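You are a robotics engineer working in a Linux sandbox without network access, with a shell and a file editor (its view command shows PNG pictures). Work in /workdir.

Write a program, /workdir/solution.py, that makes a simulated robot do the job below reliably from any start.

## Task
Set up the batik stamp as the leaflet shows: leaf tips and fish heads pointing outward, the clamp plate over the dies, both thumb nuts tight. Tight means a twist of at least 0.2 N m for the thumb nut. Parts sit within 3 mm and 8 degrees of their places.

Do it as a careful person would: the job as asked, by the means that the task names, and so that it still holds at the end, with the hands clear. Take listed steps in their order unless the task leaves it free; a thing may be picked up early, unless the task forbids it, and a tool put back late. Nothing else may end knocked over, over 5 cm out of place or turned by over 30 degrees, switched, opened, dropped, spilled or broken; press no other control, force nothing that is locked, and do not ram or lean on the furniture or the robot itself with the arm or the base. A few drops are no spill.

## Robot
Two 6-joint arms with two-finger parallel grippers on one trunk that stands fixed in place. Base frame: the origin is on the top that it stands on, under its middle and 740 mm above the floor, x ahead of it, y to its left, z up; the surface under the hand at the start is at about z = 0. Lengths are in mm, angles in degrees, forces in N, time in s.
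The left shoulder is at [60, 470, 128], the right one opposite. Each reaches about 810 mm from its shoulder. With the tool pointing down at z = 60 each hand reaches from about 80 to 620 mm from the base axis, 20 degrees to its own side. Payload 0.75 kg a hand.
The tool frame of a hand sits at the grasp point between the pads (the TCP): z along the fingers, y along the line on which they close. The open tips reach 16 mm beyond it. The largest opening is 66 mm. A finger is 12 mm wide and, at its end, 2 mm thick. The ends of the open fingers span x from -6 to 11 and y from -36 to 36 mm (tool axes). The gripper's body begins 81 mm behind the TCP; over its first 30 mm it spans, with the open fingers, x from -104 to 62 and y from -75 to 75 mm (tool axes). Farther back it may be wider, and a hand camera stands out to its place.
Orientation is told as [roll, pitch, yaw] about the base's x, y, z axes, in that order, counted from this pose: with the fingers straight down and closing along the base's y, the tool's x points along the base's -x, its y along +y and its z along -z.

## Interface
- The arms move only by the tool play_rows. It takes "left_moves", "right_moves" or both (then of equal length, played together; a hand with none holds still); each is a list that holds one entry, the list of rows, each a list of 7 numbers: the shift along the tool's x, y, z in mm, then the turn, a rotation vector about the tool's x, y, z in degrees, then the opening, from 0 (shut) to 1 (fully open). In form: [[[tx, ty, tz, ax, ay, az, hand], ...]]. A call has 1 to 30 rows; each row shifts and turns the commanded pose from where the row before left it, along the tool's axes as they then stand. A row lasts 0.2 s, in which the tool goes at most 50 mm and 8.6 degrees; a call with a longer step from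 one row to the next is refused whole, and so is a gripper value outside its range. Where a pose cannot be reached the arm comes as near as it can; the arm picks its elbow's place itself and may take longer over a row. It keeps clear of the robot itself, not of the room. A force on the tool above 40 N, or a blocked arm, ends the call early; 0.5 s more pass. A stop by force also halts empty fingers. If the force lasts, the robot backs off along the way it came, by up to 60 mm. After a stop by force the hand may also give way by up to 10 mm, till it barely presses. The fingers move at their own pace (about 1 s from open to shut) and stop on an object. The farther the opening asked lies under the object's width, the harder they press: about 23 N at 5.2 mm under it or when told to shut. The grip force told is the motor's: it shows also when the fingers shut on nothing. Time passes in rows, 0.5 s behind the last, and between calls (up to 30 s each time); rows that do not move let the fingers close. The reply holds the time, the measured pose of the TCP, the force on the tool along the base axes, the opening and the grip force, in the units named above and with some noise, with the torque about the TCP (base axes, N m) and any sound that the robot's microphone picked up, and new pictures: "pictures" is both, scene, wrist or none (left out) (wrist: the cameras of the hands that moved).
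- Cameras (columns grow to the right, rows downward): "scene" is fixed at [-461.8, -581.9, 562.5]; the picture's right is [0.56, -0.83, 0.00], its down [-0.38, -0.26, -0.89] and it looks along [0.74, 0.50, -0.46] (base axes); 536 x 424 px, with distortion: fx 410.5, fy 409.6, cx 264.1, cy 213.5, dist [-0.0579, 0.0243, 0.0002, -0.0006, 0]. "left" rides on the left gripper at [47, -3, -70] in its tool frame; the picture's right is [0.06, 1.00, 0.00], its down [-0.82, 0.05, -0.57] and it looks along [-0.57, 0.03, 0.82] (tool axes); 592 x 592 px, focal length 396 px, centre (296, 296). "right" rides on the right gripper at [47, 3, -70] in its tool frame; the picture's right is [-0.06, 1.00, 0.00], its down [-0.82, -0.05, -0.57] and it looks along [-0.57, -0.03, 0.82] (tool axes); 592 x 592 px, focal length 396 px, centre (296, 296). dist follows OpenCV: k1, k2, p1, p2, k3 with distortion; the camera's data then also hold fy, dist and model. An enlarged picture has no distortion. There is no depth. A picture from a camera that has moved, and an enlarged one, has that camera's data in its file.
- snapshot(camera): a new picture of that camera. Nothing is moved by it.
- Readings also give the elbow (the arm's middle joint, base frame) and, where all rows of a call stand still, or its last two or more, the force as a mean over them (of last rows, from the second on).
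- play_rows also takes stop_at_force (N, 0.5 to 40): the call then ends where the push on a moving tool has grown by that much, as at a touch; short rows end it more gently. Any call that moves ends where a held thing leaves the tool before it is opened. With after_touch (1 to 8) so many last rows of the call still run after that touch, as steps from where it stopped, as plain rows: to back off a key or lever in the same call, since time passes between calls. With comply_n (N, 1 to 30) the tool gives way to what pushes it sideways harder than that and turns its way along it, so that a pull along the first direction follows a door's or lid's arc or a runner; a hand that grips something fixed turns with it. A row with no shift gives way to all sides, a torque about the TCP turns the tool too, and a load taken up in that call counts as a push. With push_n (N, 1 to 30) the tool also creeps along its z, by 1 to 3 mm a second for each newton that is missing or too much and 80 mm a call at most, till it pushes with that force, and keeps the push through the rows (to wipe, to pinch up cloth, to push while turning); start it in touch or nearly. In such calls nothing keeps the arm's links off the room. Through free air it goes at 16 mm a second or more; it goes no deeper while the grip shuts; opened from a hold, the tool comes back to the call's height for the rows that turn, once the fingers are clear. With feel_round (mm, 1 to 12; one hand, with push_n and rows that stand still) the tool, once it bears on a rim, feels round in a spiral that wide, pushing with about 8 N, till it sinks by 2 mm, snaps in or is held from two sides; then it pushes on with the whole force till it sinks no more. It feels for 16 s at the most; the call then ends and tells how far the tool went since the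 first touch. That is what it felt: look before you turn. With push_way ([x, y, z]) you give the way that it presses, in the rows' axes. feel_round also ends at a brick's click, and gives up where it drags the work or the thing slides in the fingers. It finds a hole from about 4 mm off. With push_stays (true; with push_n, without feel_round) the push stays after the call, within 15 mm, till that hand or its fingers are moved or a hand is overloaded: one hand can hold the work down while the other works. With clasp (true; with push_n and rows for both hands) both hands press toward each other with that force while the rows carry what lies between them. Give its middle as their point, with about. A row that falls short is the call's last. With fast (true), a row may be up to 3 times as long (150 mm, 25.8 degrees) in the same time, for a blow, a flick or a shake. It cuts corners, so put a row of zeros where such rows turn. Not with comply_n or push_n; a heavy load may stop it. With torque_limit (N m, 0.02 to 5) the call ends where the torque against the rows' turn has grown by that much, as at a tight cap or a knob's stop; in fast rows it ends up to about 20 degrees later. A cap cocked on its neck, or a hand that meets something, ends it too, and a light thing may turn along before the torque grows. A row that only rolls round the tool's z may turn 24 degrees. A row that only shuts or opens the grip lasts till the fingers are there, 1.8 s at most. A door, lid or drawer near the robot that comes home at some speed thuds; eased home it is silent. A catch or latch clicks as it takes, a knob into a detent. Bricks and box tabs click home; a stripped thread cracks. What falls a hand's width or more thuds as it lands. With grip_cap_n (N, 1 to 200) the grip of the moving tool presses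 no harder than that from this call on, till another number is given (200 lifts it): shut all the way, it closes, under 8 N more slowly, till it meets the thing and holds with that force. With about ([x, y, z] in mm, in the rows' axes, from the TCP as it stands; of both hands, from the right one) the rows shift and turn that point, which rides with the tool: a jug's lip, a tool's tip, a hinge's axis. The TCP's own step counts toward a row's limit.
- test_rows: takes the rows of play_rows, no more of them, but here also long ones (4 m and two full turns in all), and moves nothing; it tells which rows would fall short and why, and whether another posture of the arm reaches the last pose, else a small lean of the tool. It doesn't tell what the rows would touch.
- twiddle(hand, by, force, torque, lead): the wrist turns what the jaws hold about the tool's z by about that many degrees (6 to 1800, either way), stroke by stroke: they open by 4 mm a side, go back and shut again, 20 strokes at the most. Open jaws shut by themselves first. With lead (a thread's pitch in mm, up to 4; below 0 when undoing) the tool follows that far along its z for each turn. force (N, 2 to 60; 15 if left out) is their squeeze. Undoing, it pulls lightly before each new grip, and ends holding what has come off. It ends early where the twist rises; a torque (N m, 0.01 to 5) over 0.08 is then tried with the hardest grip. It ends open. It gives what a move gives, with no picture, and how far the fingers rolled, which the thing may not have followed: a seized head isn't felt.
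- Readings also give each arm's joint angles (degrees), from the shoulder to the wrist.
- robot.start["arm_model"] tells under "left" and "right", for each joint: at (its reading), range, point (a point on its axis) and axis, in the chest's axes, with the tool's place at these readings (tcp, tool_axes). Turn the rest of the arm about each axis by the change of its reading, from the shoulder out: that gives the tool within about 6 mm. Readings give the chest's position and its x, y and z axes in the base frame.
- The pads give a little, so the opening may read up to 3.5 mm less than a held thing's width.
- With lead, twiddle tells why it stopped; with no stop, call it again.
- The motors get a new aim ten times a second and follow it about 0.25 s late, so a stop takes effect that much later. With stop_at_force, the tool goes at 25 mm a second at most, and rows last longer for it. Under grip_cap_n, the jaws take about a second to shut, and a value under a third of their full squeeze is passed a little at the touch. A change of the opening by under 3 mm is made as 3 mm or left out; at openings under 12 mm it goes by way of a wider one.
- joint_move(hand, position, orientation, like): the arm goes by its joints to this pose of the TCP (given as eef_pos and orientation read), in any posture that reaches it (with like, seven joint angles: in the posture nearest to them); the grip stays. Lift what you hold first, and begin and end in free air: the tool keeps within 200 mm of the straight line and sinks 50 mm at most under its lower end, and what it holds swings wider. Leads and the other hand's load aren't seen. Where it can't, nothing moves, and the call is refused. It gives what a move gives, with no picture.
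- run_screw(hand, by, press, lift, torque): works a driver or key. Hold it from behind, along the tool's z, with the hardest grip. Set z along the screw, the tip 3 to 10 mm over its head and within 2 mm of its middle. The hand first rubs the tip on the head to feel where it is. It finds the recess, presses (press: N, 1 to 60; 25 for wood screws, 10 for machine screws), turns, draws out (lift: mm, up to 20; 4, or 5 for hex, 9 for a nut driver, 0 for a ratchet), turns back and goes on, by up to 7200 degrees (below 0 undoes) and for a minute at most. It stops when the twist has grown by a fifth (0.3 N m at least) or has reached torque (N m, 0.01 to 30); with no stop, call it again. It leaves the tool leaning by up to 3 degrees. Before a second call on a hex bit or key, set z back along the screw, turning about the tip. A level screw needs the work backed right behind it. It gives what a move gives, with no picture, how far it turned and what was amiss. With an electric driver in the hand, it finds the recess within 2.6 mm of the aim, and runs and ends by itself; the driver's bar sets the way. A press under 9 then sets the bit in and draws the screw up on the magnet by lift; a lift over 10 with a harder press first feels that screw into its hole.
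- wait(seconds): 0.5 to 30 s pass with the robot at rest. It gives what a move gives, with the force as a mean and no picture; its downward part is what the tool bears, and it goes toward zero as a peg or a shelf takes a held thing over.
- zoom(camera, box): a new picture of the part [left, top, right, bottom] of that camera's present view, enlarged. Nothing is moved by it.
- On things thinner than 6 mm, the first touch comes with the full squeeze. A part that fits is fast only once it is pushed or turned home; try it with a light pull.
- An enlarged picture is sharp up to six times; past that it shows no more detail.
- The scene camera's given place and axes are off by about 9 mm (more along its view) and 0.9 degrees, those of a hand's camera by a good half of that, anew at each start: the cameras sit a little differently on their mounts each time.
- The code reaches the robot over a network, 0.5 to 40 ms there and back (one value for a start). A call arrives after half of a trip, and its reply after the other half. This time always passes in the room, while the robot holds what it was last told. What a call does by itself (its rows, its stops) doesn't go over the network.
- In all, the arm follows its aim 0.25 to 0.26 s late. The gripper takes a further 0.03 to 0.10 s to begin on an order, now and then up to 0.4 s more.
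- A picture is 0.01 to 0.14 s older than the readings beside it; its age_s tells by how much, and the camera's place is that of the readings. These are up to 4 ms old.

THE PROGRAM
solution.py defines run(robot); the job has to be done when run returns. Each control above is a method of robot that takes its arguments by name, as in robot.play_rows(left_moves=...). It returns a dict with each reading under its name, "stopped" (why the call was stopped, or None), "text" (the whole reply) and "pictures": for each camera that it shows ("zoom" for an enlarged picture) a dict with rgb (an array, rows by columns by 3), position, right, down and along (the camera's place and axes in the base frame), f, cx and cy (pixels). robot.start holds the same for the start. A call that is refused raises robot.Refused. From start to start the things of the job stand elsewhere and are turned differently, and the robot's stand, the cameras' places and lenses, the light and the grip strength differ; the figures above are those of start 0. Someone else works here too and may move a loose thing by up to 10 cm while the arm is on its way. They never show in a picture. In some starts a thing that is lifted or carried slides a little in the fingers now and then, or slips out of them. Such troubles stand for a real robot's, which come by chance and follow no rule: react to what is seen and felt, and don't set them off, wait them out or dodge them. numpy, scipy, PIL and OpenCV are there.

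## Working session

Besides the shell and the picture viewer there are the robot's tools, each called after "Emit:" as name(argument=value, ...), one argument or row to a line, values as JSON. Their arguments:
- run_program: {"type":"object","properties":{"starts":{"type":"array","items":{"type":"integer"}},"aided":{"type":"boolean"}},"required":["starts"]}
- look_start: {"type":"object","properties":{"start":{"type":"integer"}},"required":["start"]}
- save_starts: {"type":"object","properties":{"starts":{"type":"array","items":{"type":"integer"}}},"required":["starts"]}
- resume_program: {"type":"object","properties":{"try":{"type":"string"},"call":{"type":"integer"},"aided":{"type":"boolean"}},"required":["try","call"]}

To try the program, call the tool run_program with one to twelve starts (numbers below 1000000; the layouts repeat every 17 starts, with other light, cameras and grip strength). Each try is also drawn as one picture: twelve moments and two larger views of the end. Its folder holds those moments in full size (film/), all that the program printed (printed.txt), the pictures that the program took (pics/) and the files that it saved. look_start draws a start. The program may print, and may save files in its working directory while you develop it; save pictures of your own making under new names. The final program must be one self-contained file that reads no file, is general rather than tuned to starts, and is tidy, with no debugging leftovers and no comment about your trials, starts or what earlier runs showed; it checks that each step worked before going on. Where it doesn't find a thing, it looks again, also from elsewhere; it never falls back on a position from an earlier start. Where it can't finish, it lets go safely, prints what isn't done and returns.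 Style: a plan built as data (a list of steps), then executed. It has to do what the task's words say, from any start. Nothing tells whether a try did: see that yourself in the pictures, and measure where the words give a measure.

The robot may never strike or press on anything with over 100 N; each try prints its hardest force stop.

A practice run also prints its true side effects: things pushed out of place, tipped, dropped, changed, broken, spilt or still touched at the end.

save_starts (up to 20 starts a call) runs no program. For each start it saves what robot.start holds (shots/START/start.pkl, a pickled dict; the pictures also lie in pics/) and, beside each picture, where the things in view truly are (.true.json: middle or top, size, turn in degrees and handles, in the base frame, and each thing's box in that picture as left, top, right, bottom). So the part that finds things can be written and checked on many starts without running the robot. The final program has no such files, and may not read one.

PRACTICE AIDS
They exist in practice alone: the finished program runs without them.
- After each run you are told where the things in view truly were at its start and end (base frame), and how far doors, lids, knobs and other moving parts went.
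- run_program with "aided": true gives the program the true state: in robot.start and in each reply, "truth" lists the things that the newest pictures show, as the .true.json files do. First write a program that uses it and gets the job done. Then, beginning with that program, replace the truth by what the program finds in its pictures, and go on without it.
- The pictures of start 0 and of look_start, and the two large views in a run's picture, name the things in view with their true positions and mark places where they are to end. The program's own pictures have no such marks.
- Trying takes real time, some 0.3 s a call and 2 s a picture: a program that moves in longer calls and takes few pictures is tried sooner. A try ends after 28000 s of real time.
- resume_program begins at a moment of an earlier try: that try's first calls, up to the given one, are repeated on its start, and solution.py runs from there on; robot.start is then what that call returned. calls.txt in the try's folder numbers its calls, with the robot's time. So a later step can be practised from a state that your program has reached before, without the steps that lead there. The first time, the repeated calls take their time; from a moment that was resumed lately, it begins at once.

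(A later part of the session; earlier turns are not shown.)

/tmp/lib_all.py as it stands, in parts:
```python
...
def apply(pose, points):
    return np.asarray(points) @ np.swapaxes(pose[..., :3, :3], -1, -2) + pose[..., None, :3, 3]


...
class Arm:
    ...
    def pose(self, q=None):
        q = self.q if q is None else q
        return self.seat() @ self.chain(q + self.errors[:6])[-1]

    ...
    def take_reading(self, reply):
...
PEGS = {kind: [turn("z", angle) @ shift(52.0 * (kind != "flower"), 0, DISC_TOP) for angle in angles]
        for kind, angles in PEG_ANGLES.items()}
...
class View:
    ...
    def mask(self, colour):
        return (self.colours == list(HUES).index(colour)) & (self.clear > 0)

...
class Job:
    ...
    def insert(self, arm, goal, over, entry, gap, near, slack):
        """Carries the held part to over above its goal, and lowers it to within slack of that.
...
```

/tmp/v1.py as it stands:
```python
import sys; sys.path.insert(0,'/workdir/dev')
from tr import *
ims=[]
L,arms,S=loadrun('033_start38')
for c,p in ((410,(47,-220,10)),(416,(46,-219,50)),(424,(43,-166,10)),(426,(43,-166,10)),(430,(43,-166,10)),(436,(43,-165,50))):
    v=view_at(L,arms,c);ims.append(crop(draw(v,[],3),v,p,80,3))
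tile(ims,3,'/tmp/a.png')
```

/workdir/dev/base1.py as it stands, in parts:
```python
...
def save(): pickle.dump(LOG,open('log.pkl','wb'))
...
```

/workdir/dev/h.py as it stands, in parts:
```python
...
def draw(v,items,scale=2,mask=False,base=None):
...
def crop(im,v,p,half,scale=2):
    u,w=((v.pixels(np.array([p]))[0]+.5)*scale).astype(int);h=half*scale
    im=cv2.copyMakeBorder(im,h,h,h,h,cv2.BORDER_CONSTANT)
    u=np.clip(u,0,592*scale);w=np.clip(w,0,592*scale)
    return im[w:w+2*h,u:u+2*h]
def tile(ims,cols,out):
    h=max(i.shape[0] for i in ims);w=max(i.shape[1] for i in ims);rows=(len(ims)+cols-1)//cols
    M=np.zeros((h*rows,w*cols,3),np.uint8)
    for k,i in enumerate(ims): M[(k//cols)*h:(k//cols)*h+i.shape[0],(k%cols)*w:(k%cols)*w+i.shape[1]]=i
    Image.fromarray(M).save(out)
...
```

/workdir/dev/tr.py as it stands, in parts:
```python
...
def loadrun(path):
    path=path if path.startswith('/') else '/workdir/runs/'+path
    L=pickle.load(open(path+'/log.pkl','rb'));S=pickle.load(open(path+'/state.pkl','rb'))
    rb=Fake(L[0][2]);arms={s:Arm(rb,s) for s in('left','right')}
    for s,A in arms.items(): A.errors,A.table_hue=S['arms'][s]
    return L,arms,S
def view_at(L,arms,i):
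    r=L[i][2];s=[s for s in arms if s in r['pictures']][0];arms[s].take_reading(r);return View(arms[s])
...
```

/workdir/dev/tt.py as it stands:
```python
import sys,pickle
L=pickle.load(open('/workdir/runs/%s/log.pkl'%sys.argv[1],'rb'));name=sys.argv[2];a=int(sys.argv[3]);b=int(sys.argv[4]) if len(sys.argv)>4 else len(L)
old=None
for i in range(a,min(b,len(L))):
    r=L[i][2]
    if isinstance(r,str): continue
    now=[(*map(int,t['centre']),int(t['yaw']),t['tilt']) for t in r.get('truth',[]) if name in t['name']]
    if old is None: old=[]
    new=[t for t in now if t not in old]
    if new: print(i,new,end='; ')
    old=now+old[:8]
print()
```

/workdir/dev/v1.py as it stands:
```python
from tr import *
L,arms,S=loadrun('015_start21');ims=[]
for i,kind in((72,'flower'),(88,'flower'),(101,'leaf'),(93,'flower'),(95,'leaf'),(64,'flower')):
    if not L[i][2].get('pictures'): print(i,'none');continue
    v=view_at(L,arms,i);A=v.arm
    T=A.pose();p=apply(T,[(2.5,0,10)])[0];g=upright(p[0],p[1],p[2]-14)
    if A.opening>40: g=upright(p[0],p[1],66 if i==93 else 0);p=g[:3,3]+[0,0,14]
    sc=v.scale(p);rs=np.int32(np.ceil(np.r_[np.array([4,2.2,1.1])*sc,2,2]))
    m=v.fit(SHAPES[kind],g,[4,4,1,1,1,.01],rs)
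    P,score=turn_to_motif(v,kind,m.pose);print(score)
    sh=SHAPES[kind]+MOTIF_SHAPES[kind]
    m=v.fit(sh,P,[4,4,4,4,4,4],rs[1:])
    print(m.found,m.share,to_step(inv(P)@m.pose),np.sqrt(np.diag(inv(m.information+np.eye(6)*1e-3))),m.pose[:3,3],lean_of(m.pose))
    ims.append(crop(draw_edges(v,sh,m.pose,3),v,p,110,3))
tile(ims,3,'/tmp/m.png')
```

View /tmp/a.png

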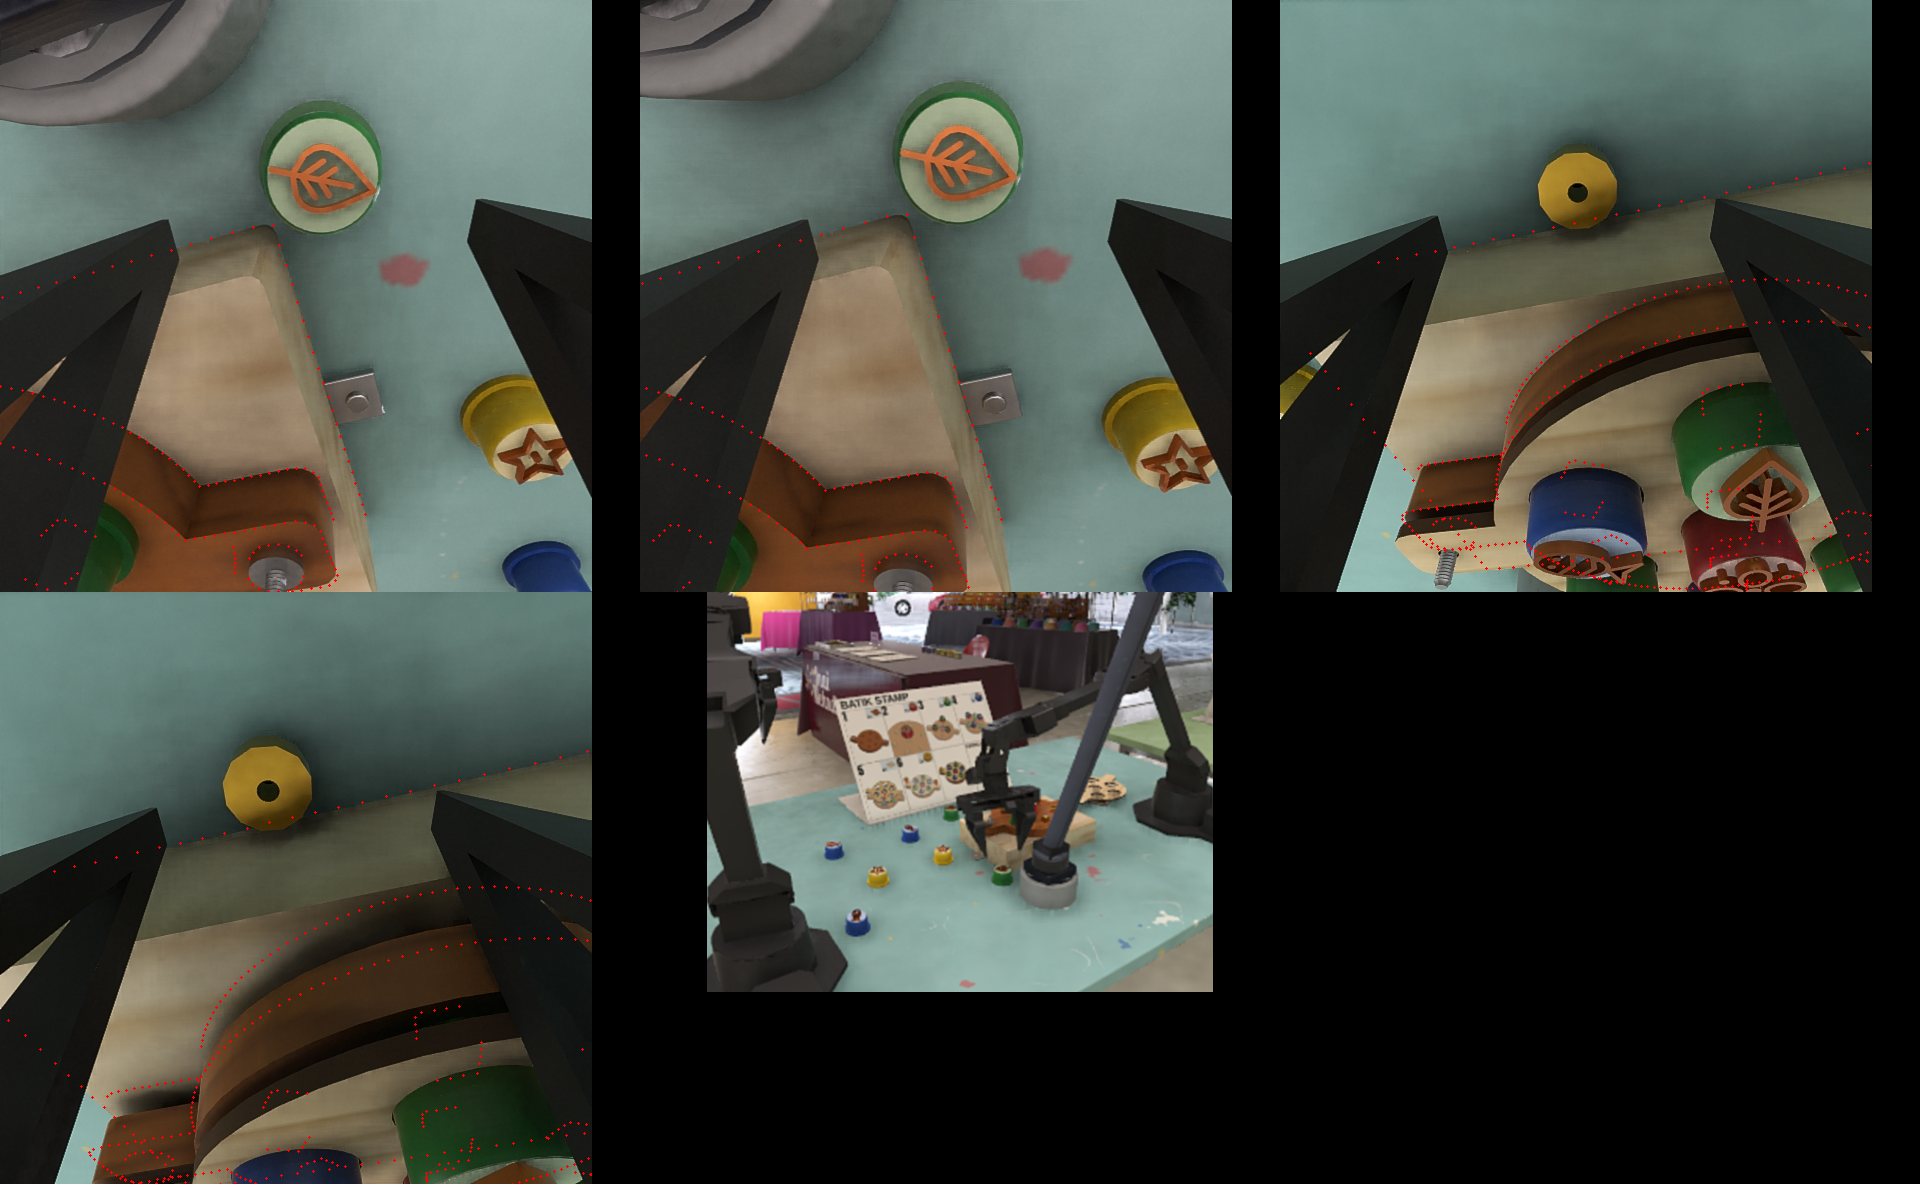

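```bash
cd /workdir/dev && sed -i 's/(410,(47/(409,(47/' /tmp/v1.py && python /tmp/v1.py || python tr.py 033_start38 405 418
```

```text
405 play_ r 1 t829 [ 274.  -200.8   94.3] [ 52.8  14.7 101.2  -3.3  64.1 -62. ] o 33.0 F [1.9 0.1 0.5]   
406 play_ r 6 t830 [ 273.5 -202.1  136.9] [ 52.8  11.8  96.1  -3.3  72.7 -62.1] o 33.0 F [-0.3 -1.  -4.8]   
407 play_ r 1 t832 [ 273.7 -200.9  137.5] [ 52.8  11.7  96.   -3.2  72.5 -62.2] o 65.9 F [-0.1  0.4 -2.9] P  
408 play_ r 17 t836 [  47.9 -219.2   66.2] [ 93.7   1.  123.5  -3.   54.9  88. ] o 65.9 F [1.6 2.6 2.8]   
409 play_ r 1 t836 [  48.  -219.    65.7] [ 93.7   1.1 123.5  -3.   54.8  87.9] o 65.9 F [1.7 1.5 3.5] P  
410 play_ r 5 t838 [  47.4 -215.2   34.5] [ 93.6   4.9 127.1  -2.8  45.3  85. ] o 41.0 F [-0.8  2.1  3.6]   
411 play_ r 11 t841 [  47.4 -216.3   29.6] [ 93.8   5.6 127.6  -3.   44.2  85.2] o 41.0 F [-1.5 -2.8  0.4]   
412 play_ r 11 t844 [  47.1 -215.5   29. ] [ 93.7   5.8 127.5  -2.9  44.1  85.1] o 41.0 F [ 0.2 -3.7 -1.1]   
413 play_ r 11 t846 [  47.4 -213.2   30.3] [ 93.7   5.8 127.2  -3.   44.   85.3] o 41.0 F [ 0.4  0.5 -1.9]   
414 play_ r 4 t848 [  47.6 -218.    19.9] [ 93.7   8.1 127.1  -3.   44.3  85.4] o 41.0 F [ 0.6 -4.2  1.6]   
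415 play_ r 1 t849 [  47.8 -217.2   19.8] [ 93.7   8.2 127.1  -3.1  44.1  85.5] o 24.3 F [ 1.7 -6.1  1.1]   
416 play_ r 6 t851 [  47.2 -218.6   60.5] [ 93.8   1.9 123.9  -2.9  53.7  85.5] o 24.3 F [ 0.5 -1.  -5.6]   
417 play_ r 1 t851 [  47.1 -218.5   60.6] [ 93.9   1.9 123.8  -2.9  53.7  85.6] o 24.3 F [ 0.2 -1.6 -5.7] P  Traceback (most recent call last):
  File "/tmp/v1.py", line 6, in <module>
    v=view_at(L,arms,c);ims.append(crop(draw(v,[],3),v,p,80,3))
  File "/workdir/dev/tr.py", line 9, in view_at
    r=L[i][2];s=[s for s in arms if s in r['pictures']][0];arms[s].take_reading(r);return View(arms[s])
                ~~~~~~~~~~~~~~~~~~~~~~~~~~~~~~~~~~~~~~~^^^
IndexError: list index out of range
```

```bash
cd /workdir/dev && sed -i 's/(416,(46/(417,(46/' /tmp/v1.py && python /tmp/v1.py
```

```text
(no output)
```

View /tmp/a.png

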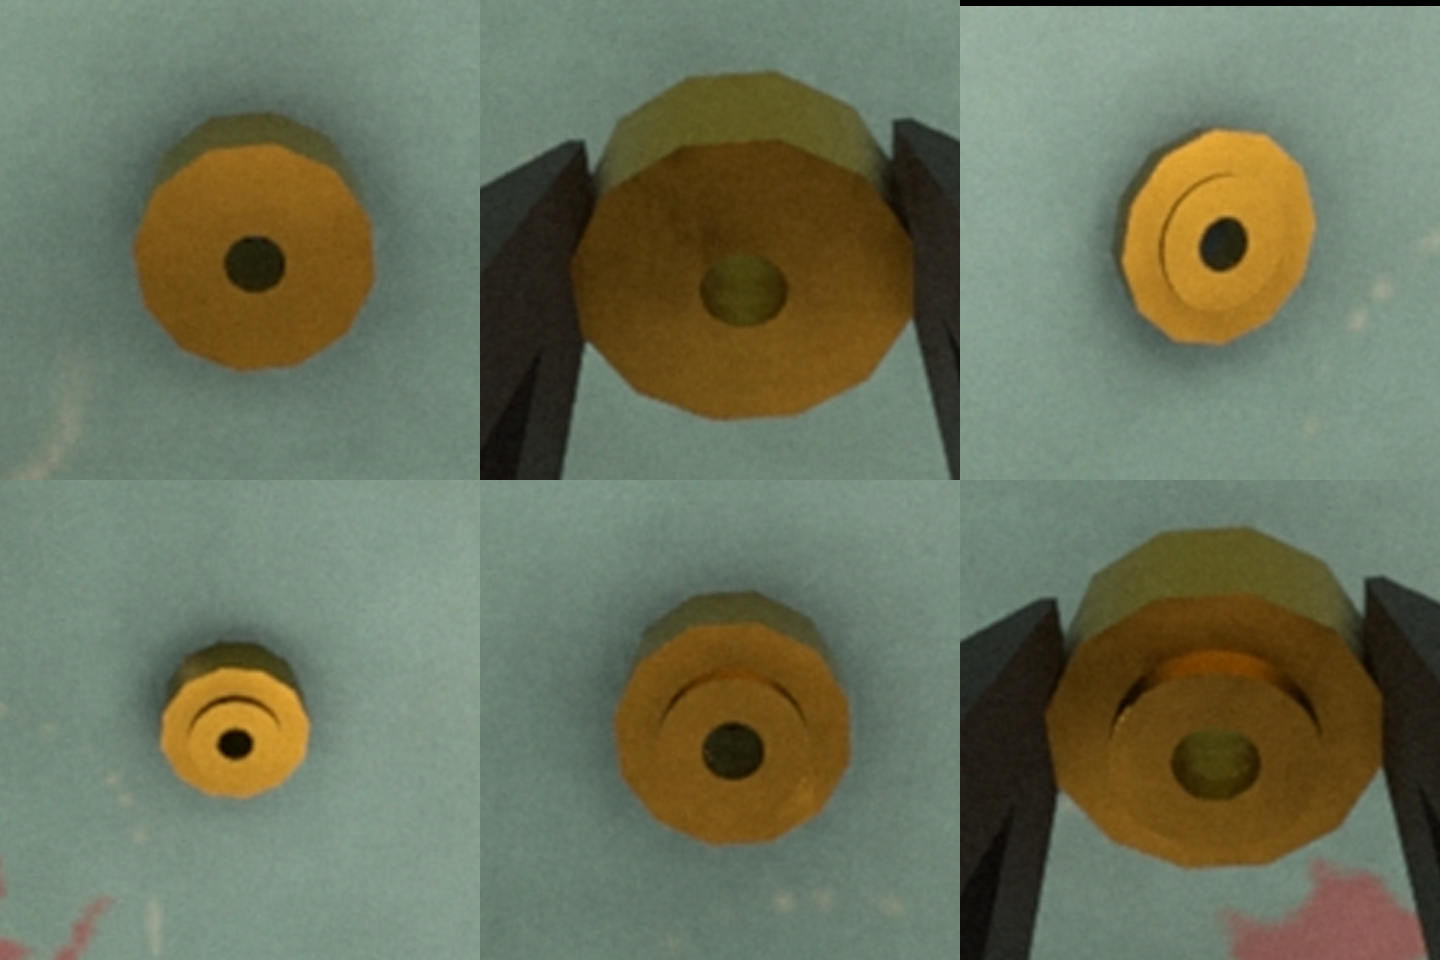

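```bash
cd /workdir/dev && python tt.py 033_start42 fish 200 226; python tr.py 033_start42 210 226 | grep " P "; cat > /tmp/v2.py <<'E'
import sys; sys.path.insert(0,'/workdir/dev')
from tr import *
ims=[]
L,arms,S=loadrun('033_start42')
print(S['block'][:3,3])
for c in range(209,226):
    if not isinstance(L[c][2],str) and L[c][2].get('pictures'):
        v=view_at(L,arms,c);im=draw(v,[],2);ims.append(crop(im,v,(190,-65,85),100,2))
        m=np.uint8(v.rgb).copy();m[v.mask('fish')]=(255,0,255);ims.append(crop(draw(v,[],2,base=m),v,(190,-65,85),100,2))
tile(ims,4,'/tmp/a.png')
E
python /tmp/v2.py
```

```text
200 [(323, -174, 14, -100, 0), (368, -69, 14, 95, 0), (31, 293, 14, -157, 0)]; 201 [(32, 290, 52, -158, 0)]; 203 [(198, -54, 126, -30, 1)]; 204 [(198, -54, 125, -30, 1)]; 205 [(179, -61, 86, -88, 90)]; 206 [(178, -67, 86, -96, 91)]; 210 [(178, -66, 86, -94, 91)]; 
213 play_ r 1 t434 [206.4 -50.1 170.8] [ 70.3  28.6  66.9  -1.9  87.7 122.1] o 65.7 F [-2.  -8.5 -3.2] P  
215 play_ r 1 t438 [207.9 -44.8 172. ] [70.3 29.8 64.8 -1.8 88.7  1.7] o 65.7 F [-1.1 -2.4  0. ] P  
217 play_ r 1 t443 [206.  -45.2 168.3] [  70.7   29.8   65.5   -2.1   88.2 -117.8] o 65.7 F [4.1 8.2 1.4] P  
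220 play_ r 1 t454 [191.1 -68.4 168.3] [ 71.5  24.6  73.1  -2.   86.1 122.1] o 65.7 F [ 3.4 10.   1.7] P  
222 play_ r 1 t459 [192.  -63.5 172.6] [71.6 25.1 71.5 -2.  86.6  1.9] o 65.7 F [-1.5 -8.1 -2.2] P  
224 play_ r 1 t464 [186.2 -62.7 170. ] [  72.4   25.1   72.1   -2.1   86.2 -117.2] o 65.7 F [-0.9 -0.9 -1.1] P  
[181.67 -96.56   0.  ]
```

View /tmp/a.png

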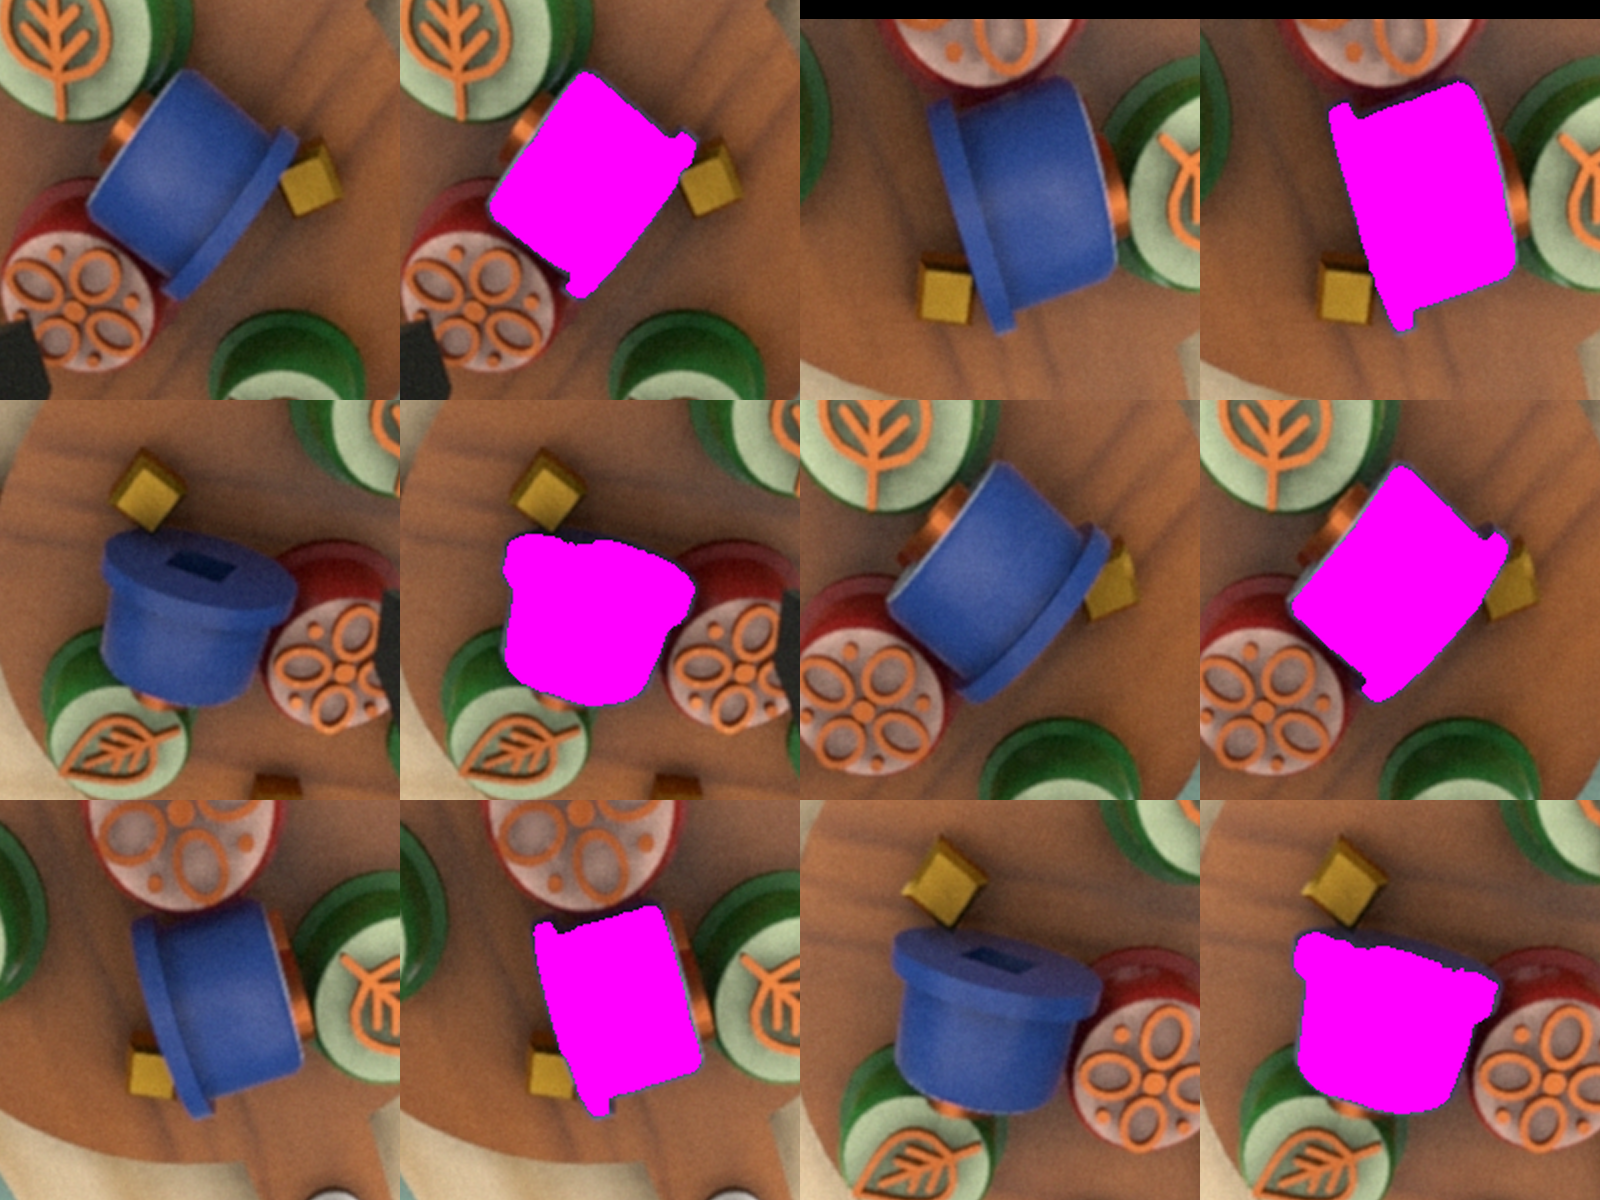

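```bash
cd /workdir/dev && cat > /tmp/s1.py <<'E'
import sys,glob; sys.path.insert(0,'/workdir/dev')
from tr import *
D={};F=[]
for p in sorted(glob.glob('/workdir/runs/027*')):
    L,arms,S=loadrun(p);ser=[]
    for n,k,r in L[1:]:
        if isinstance(r,str):continue
        s='left' if 'left_moves' in k else 'right'
        rows=np.array(k[s+'_moves'][0])
        if len(rows)==11 and np.abs(rows[:,:3]).max()<25 and rows[2,0]*rows[3,0]<0:
            arms[s].take_reading(r);ser.append(arms[s].pose()[2,3]);F.append(arms[s].force)
        elif ser:
            for i,z in enumerate(ser[:-1]): D.setdefault(i,[]).append(z-ser[-1])
            ser=[]
for i in D: print(i,len(D[i]),np.percentile(D[i],[0,5,50,95,100]))
F=np.array(F);print(np.percentile(F[:,2],[0,1,50,99,100]),np.percentile(norm(F,axis=1),[50,99,100]))
E
python /tmp/s1.py; cat p1.py | head -40; grep -h twists ../runs/027*/notes.txt ../runs/033*/notes.txt
```

```text
0 78 [-5.27 -2.1   0.33  2.53  4.3 ]
1 36 [-11.34  -5.6   -0.02   3.64   7.51]
2 11 [-3.18 -2.55  0.27  2.96  3.08]
3 5 [-2.78 -2.49 -0.88  1.84  2.33]
4 1 [0.81 0.81 0.81 0.81 0.81]
[-4.1  -3.81 -0.6   2.21  3.1 ] [ 2.81 11.56 13.23]
from h import *
import json,glob
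K={'flower die':'flower','leaf die':'leaf','fish die':'fish','star die':'star','thumb nut':'nut','clamp plate':'plate','stamp block':'block','leaflet':'leaflet'}
def layout(n):
    T=[]
    for f in glob.glob('/workdir/shots/%d/**/*.true.json'%n,recursive=True):
        d=json.load(open(f));d=d if isinstance(d,list) else d.get('things',d)
        for t in d:
            if t['name'] in K and not any(o['name']==t['name'] and norm(np.subtract(o['centre'],t['centre']))<20 for o in T): T.append(t)
    for f in glob.glob('/workdir/runs/013_start%d/log.pkl'%(n+17)):
        for t in truths(pickle.load(open(f,'rb'))):
            if t['name'] in K and not any(o['name']==t['name'] and norm(np.subtract(o['centre'],t['centre']))<20 for o in T): T.append(t)
    rb=Fake(pickle.load(open('/workdir/shots/%d/start.pkl'%n,'rb')));arms=[Arm(rb,s) for s in('left','right')]
    b=Bench(arms)
    for t in T:
        k=K[t['name']]
        if k=='block': b.block=tpose(t)
        elif k=='leaflet':
            P=map_points(0);loc=apply(inv(upright(*t['centre'][:2],0,t['yaw'])),P)
            tall=np.uint8((abs(loc[...,0])<210)&(loc[...,1]>-97))
            b.open_ground=MAP_STEP*(cv2.distanceTransform(1-tall,cv2.DIST_L2,5)-cv2.distanceTransform(tall,cv2.DIST_L2,5))
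        else: b.loose.append(Part(k,tpose(t)))
    return arms,b
if __name__=='__main__':
  for n in range(17):
    arms,b=layout(n);t=time.time();out=[]
    if b.block is None: continue
    for kind in ['flower','leaf','fish','plate','nut']:
        goals=[b.block@g for g in (PEGS[kind] if kind in PEGS else STUDS if kind=='nut' else [shift(z=70)])]
        for p in sorted([p for p in b.loose if p.kind==kind],key=lambda p:-p.pose[1,3]):
            m=plan_move(b,arms,p,goals,[0] if kind=='nut' else [0,-10,10,-20,20])
            b.loose.remove(p)
            if m is None: out.append('%s(%d,%d):NONE'%(kind,*p.pose[:2,3]));g=goals.pop(0)
            else:
                out.append('%s%s%d/%d'%(kind[:2],m.arm.side[0].upper(),m.cost,round(180-lean_of(m.grip))))
                g=m.goal;goals=[x for x in goals if norm(x[:2,3]-g[:2,3])>5]
            b.fitted.append(Part(kind,g))
    print(n,b.block[:2,3],' '.join(out),round(time.time()-t,1))
316 twists [0.   0.23 0.22 0.32 0.35 0.4 ] 0.06
304 twists [0.   0.27 0.33 0.39] 0.08
392 twists [0.   0.28 0.32 0.32 0.32 0.29 0.44] 0.07
314 twists [0.   0.26 0.17 0.42] 0.07
391 twists [0.   0.26 0.3  0.33 0.35 0.36 0.38] 0.10
331 twists [0.   0.19 0.33 0.21 0.29 0.35 0.34 0.37 0.44] 0.07
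423 twists [0.   0.27 0.33 0.31 0.31 0.37 0.42] 0.07
297 twists [0.   0.28 0.41] 0.07
379 twists [0.   0.21 0.31 0.32 0.35 0.35 0.32 0.4 ] 0.10
330 twists [0.   0.18 0.26 0.28 0.37 0.32 0.37 0.41] 0.13
439 twists [0.   0.24 0.31 0.32 0.36 0.39] 0.10
304 twists [0.   0.29 0.32 0.36 0.36 0.43] 0.07
376 twists [0.   0.3  0.27 0.34 0.28 0.35 0.41] 0.09
404 twists [0.   0.32 0.28 0.38 0.34 0.12 0.17 0.15 0.2  0.29] 0.10
407 twists [0.   0.15 0.36 0.36 0.27 0.17 0.14 0.12 0.21 0.25] 0.08
469 twists [0.   0.27 0.34 0.33 0.36 0.41] 0.09
364 twists [0.   0.23 0.36 0.35 0.36 0.4 ] 0.09
473 twists [0.   0.26 0.28 0.32 0.31 0.33 0.3  0.32 0.33 0.3 ] 0.08
576 twists [0.   0.23 0.24 0.31 0.35 0.35 0.36 0.32 0.29 0.33] 0.09
```

```bash
cd /workdir/dev && cat > /tmp/s2.py <<'E'
import sys,glob; sys.path.insert(0,'/workdir/dev')
from tr import *
L,arms,S=loadrun('033_start41');A=arms['right']
for c in (601,603,610,613,626,639):
    A.take_reading(L[c][2]);T=inv(A.pose())@S['block']
    print(c,[apply(T@p,[(0,0,27)])[0].round() for p in (PEGS['leaf'][0],PEGS['fish'][0])], apply(T,[(79*np.cos(.3),79*np.sin(.3),75),(83,30,48)]).round().tolist())
E
python /tmp/s2.py; python tt.py 033_start41 block 590 646; python tt.py 033_start41 leaf 590 646; cat ../start0/pics/000_left.json | head -c 600; python - <<'E'
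from PIL import Image
import glob
fs=sorted(glob.glob('/workdir/runs/033_start41/film/*'));print(fs)
a=Image.open('/workdir/runs/033_start37/film/05_142s.png').crop((180,150,380,340)).resize((800,760),Image.BICUBIC)
b=Image.open('/workdir/runs/033_start37/film/00_0s.png').crop((0,30,160,220)).resize((640,760),Image.BICUBIC)
m=Image.new('RGB',(1440,760));m.paste(a,(0,0));m.paste(b,(800,0));m.point(lambda v:int(255*(v/255)**.55)).save('/tmp/a.png')
E
```

```text
601 [array([-47.,  40., -56.]), array([-80.,  -0., -55.])] [[-28.0, 13.0, -37.0], [-22.0, 6.0, -10.0]]
603 [array([-49.,  39., -63.]), array([-82.,  -0., -62.])] [[-30.0, 13.0, -44.0], [-24.0, 6.0, -17.0]]
610 [array([-48.,  38., -64.]), array([-81.,  -2., -63.])] [[-29.0, 11.0, -45.0], [-23.0, 4.0, -18.0]]
613 [array([-40.,  34., -39.]), array([-73.,  -6., -40.])] [[-20.0, 6.0, -22.0], [-13.0, -2.0, 4.0]]
626 [array([-43.,  34., -48.]), array([-76.,  -6., -49.])] [[-23.0, 6.0, -32.0], [-16.0, -3.0, -6.0]]
639 [array([-43.,  41., -50.]), array([-76.,   1., -50.])] [[-24.0, 14.0, -33.0], [-17.0, 6.0, -6.0]]
590 [(225, -100, 45, -91, 0)]; 605 [(225, -100, 45, -90, 0)]; 608 [(224, -100, 45, -90, 0)]; 612 [(223, -101, 50, -90, 4)]; 625 [(223, -101, 51, -90, 4)]; 638 [(223, -101, 51, -90, 4)]; 640 [(224, -100, 46, -90, 0)]; 
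590 [(200, -55, 80, 29, 0), (199, -145, 80, 149, 0), (277, -100, 80, -91, 0), (578, 28, 133, -79, 0)]; 603 [(198, -145, 80, 150, 0)]; 604 [(199, -55, 80, 29, 0)]; 607 [(199, -55, 80, 30, 0)]; 608 [(198, -55, 80, 30, 0), (276, -100, 80, -91, 0)]; 612 [(195, -56, 84, 30, 4), (195, -146, 82, 150, 4), (273, -101, 88, -90, 4)]; 623 [(276, -100, 79, -91, 0)]; 625 [(195, -57, 85, 30, 4), (195, -147, 82, 150, 4), (273, -102, 88, -91, 4)]; 626 [(195, -57, 84, 30, 4)]; 627 [(276, -100, 80, -91, 0)]; 636 [(276, -100, 79, -91, 0)]; 638 [(195, -57, 85, 30, 4), (194, -147, 82, 150, 4), (272, -102, 89, -91, 4)]; 639 [(194, -57, 85, 30, 4), (194, -147, 82, 150, 5)]; 640 [(276, -100, 80, -91, 0)]; 642 [(276, -100, 79, -91, 0)]; 645 [(198, -145, 79, 150, 0)]; 
{"position": [245.3, 198.6, 366.1], "right": [-0.0556, 0.9983, 0.0162], "down": [0.8249, 0.0368, 0.5641], "along": [0.5625, 0.0448, -0.8256], "f": 395.7, "cx": 296.0, "cy": 296.0, "age_s": 0.047}['/workdir/runs/033_start41/film/00_0s.png', '/workdir/runs/033_start41/film/01_39s.png', '/workdir/runs/033_start41/film/02_100s.png', '/workdir/runs/033_start41/film/03_146s.png', '/workdir/runs/033_start41/film/04_206s.png', '/workdir/runs/033_start41/film/05_296s.png', '/workdir/runs/033_start41/film/06_479s.png', '/workdir/runs/033_start41/film/07_668s.png', '/workdir/runs/033_start41/film/08_824s.png', '/workdir/runs/033_start41/film/09_966s.png', '/workdir/runs/033_start41/film/10_1195s.png', '/workdir/runs/033_start41/film/11_1379s.png']
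```

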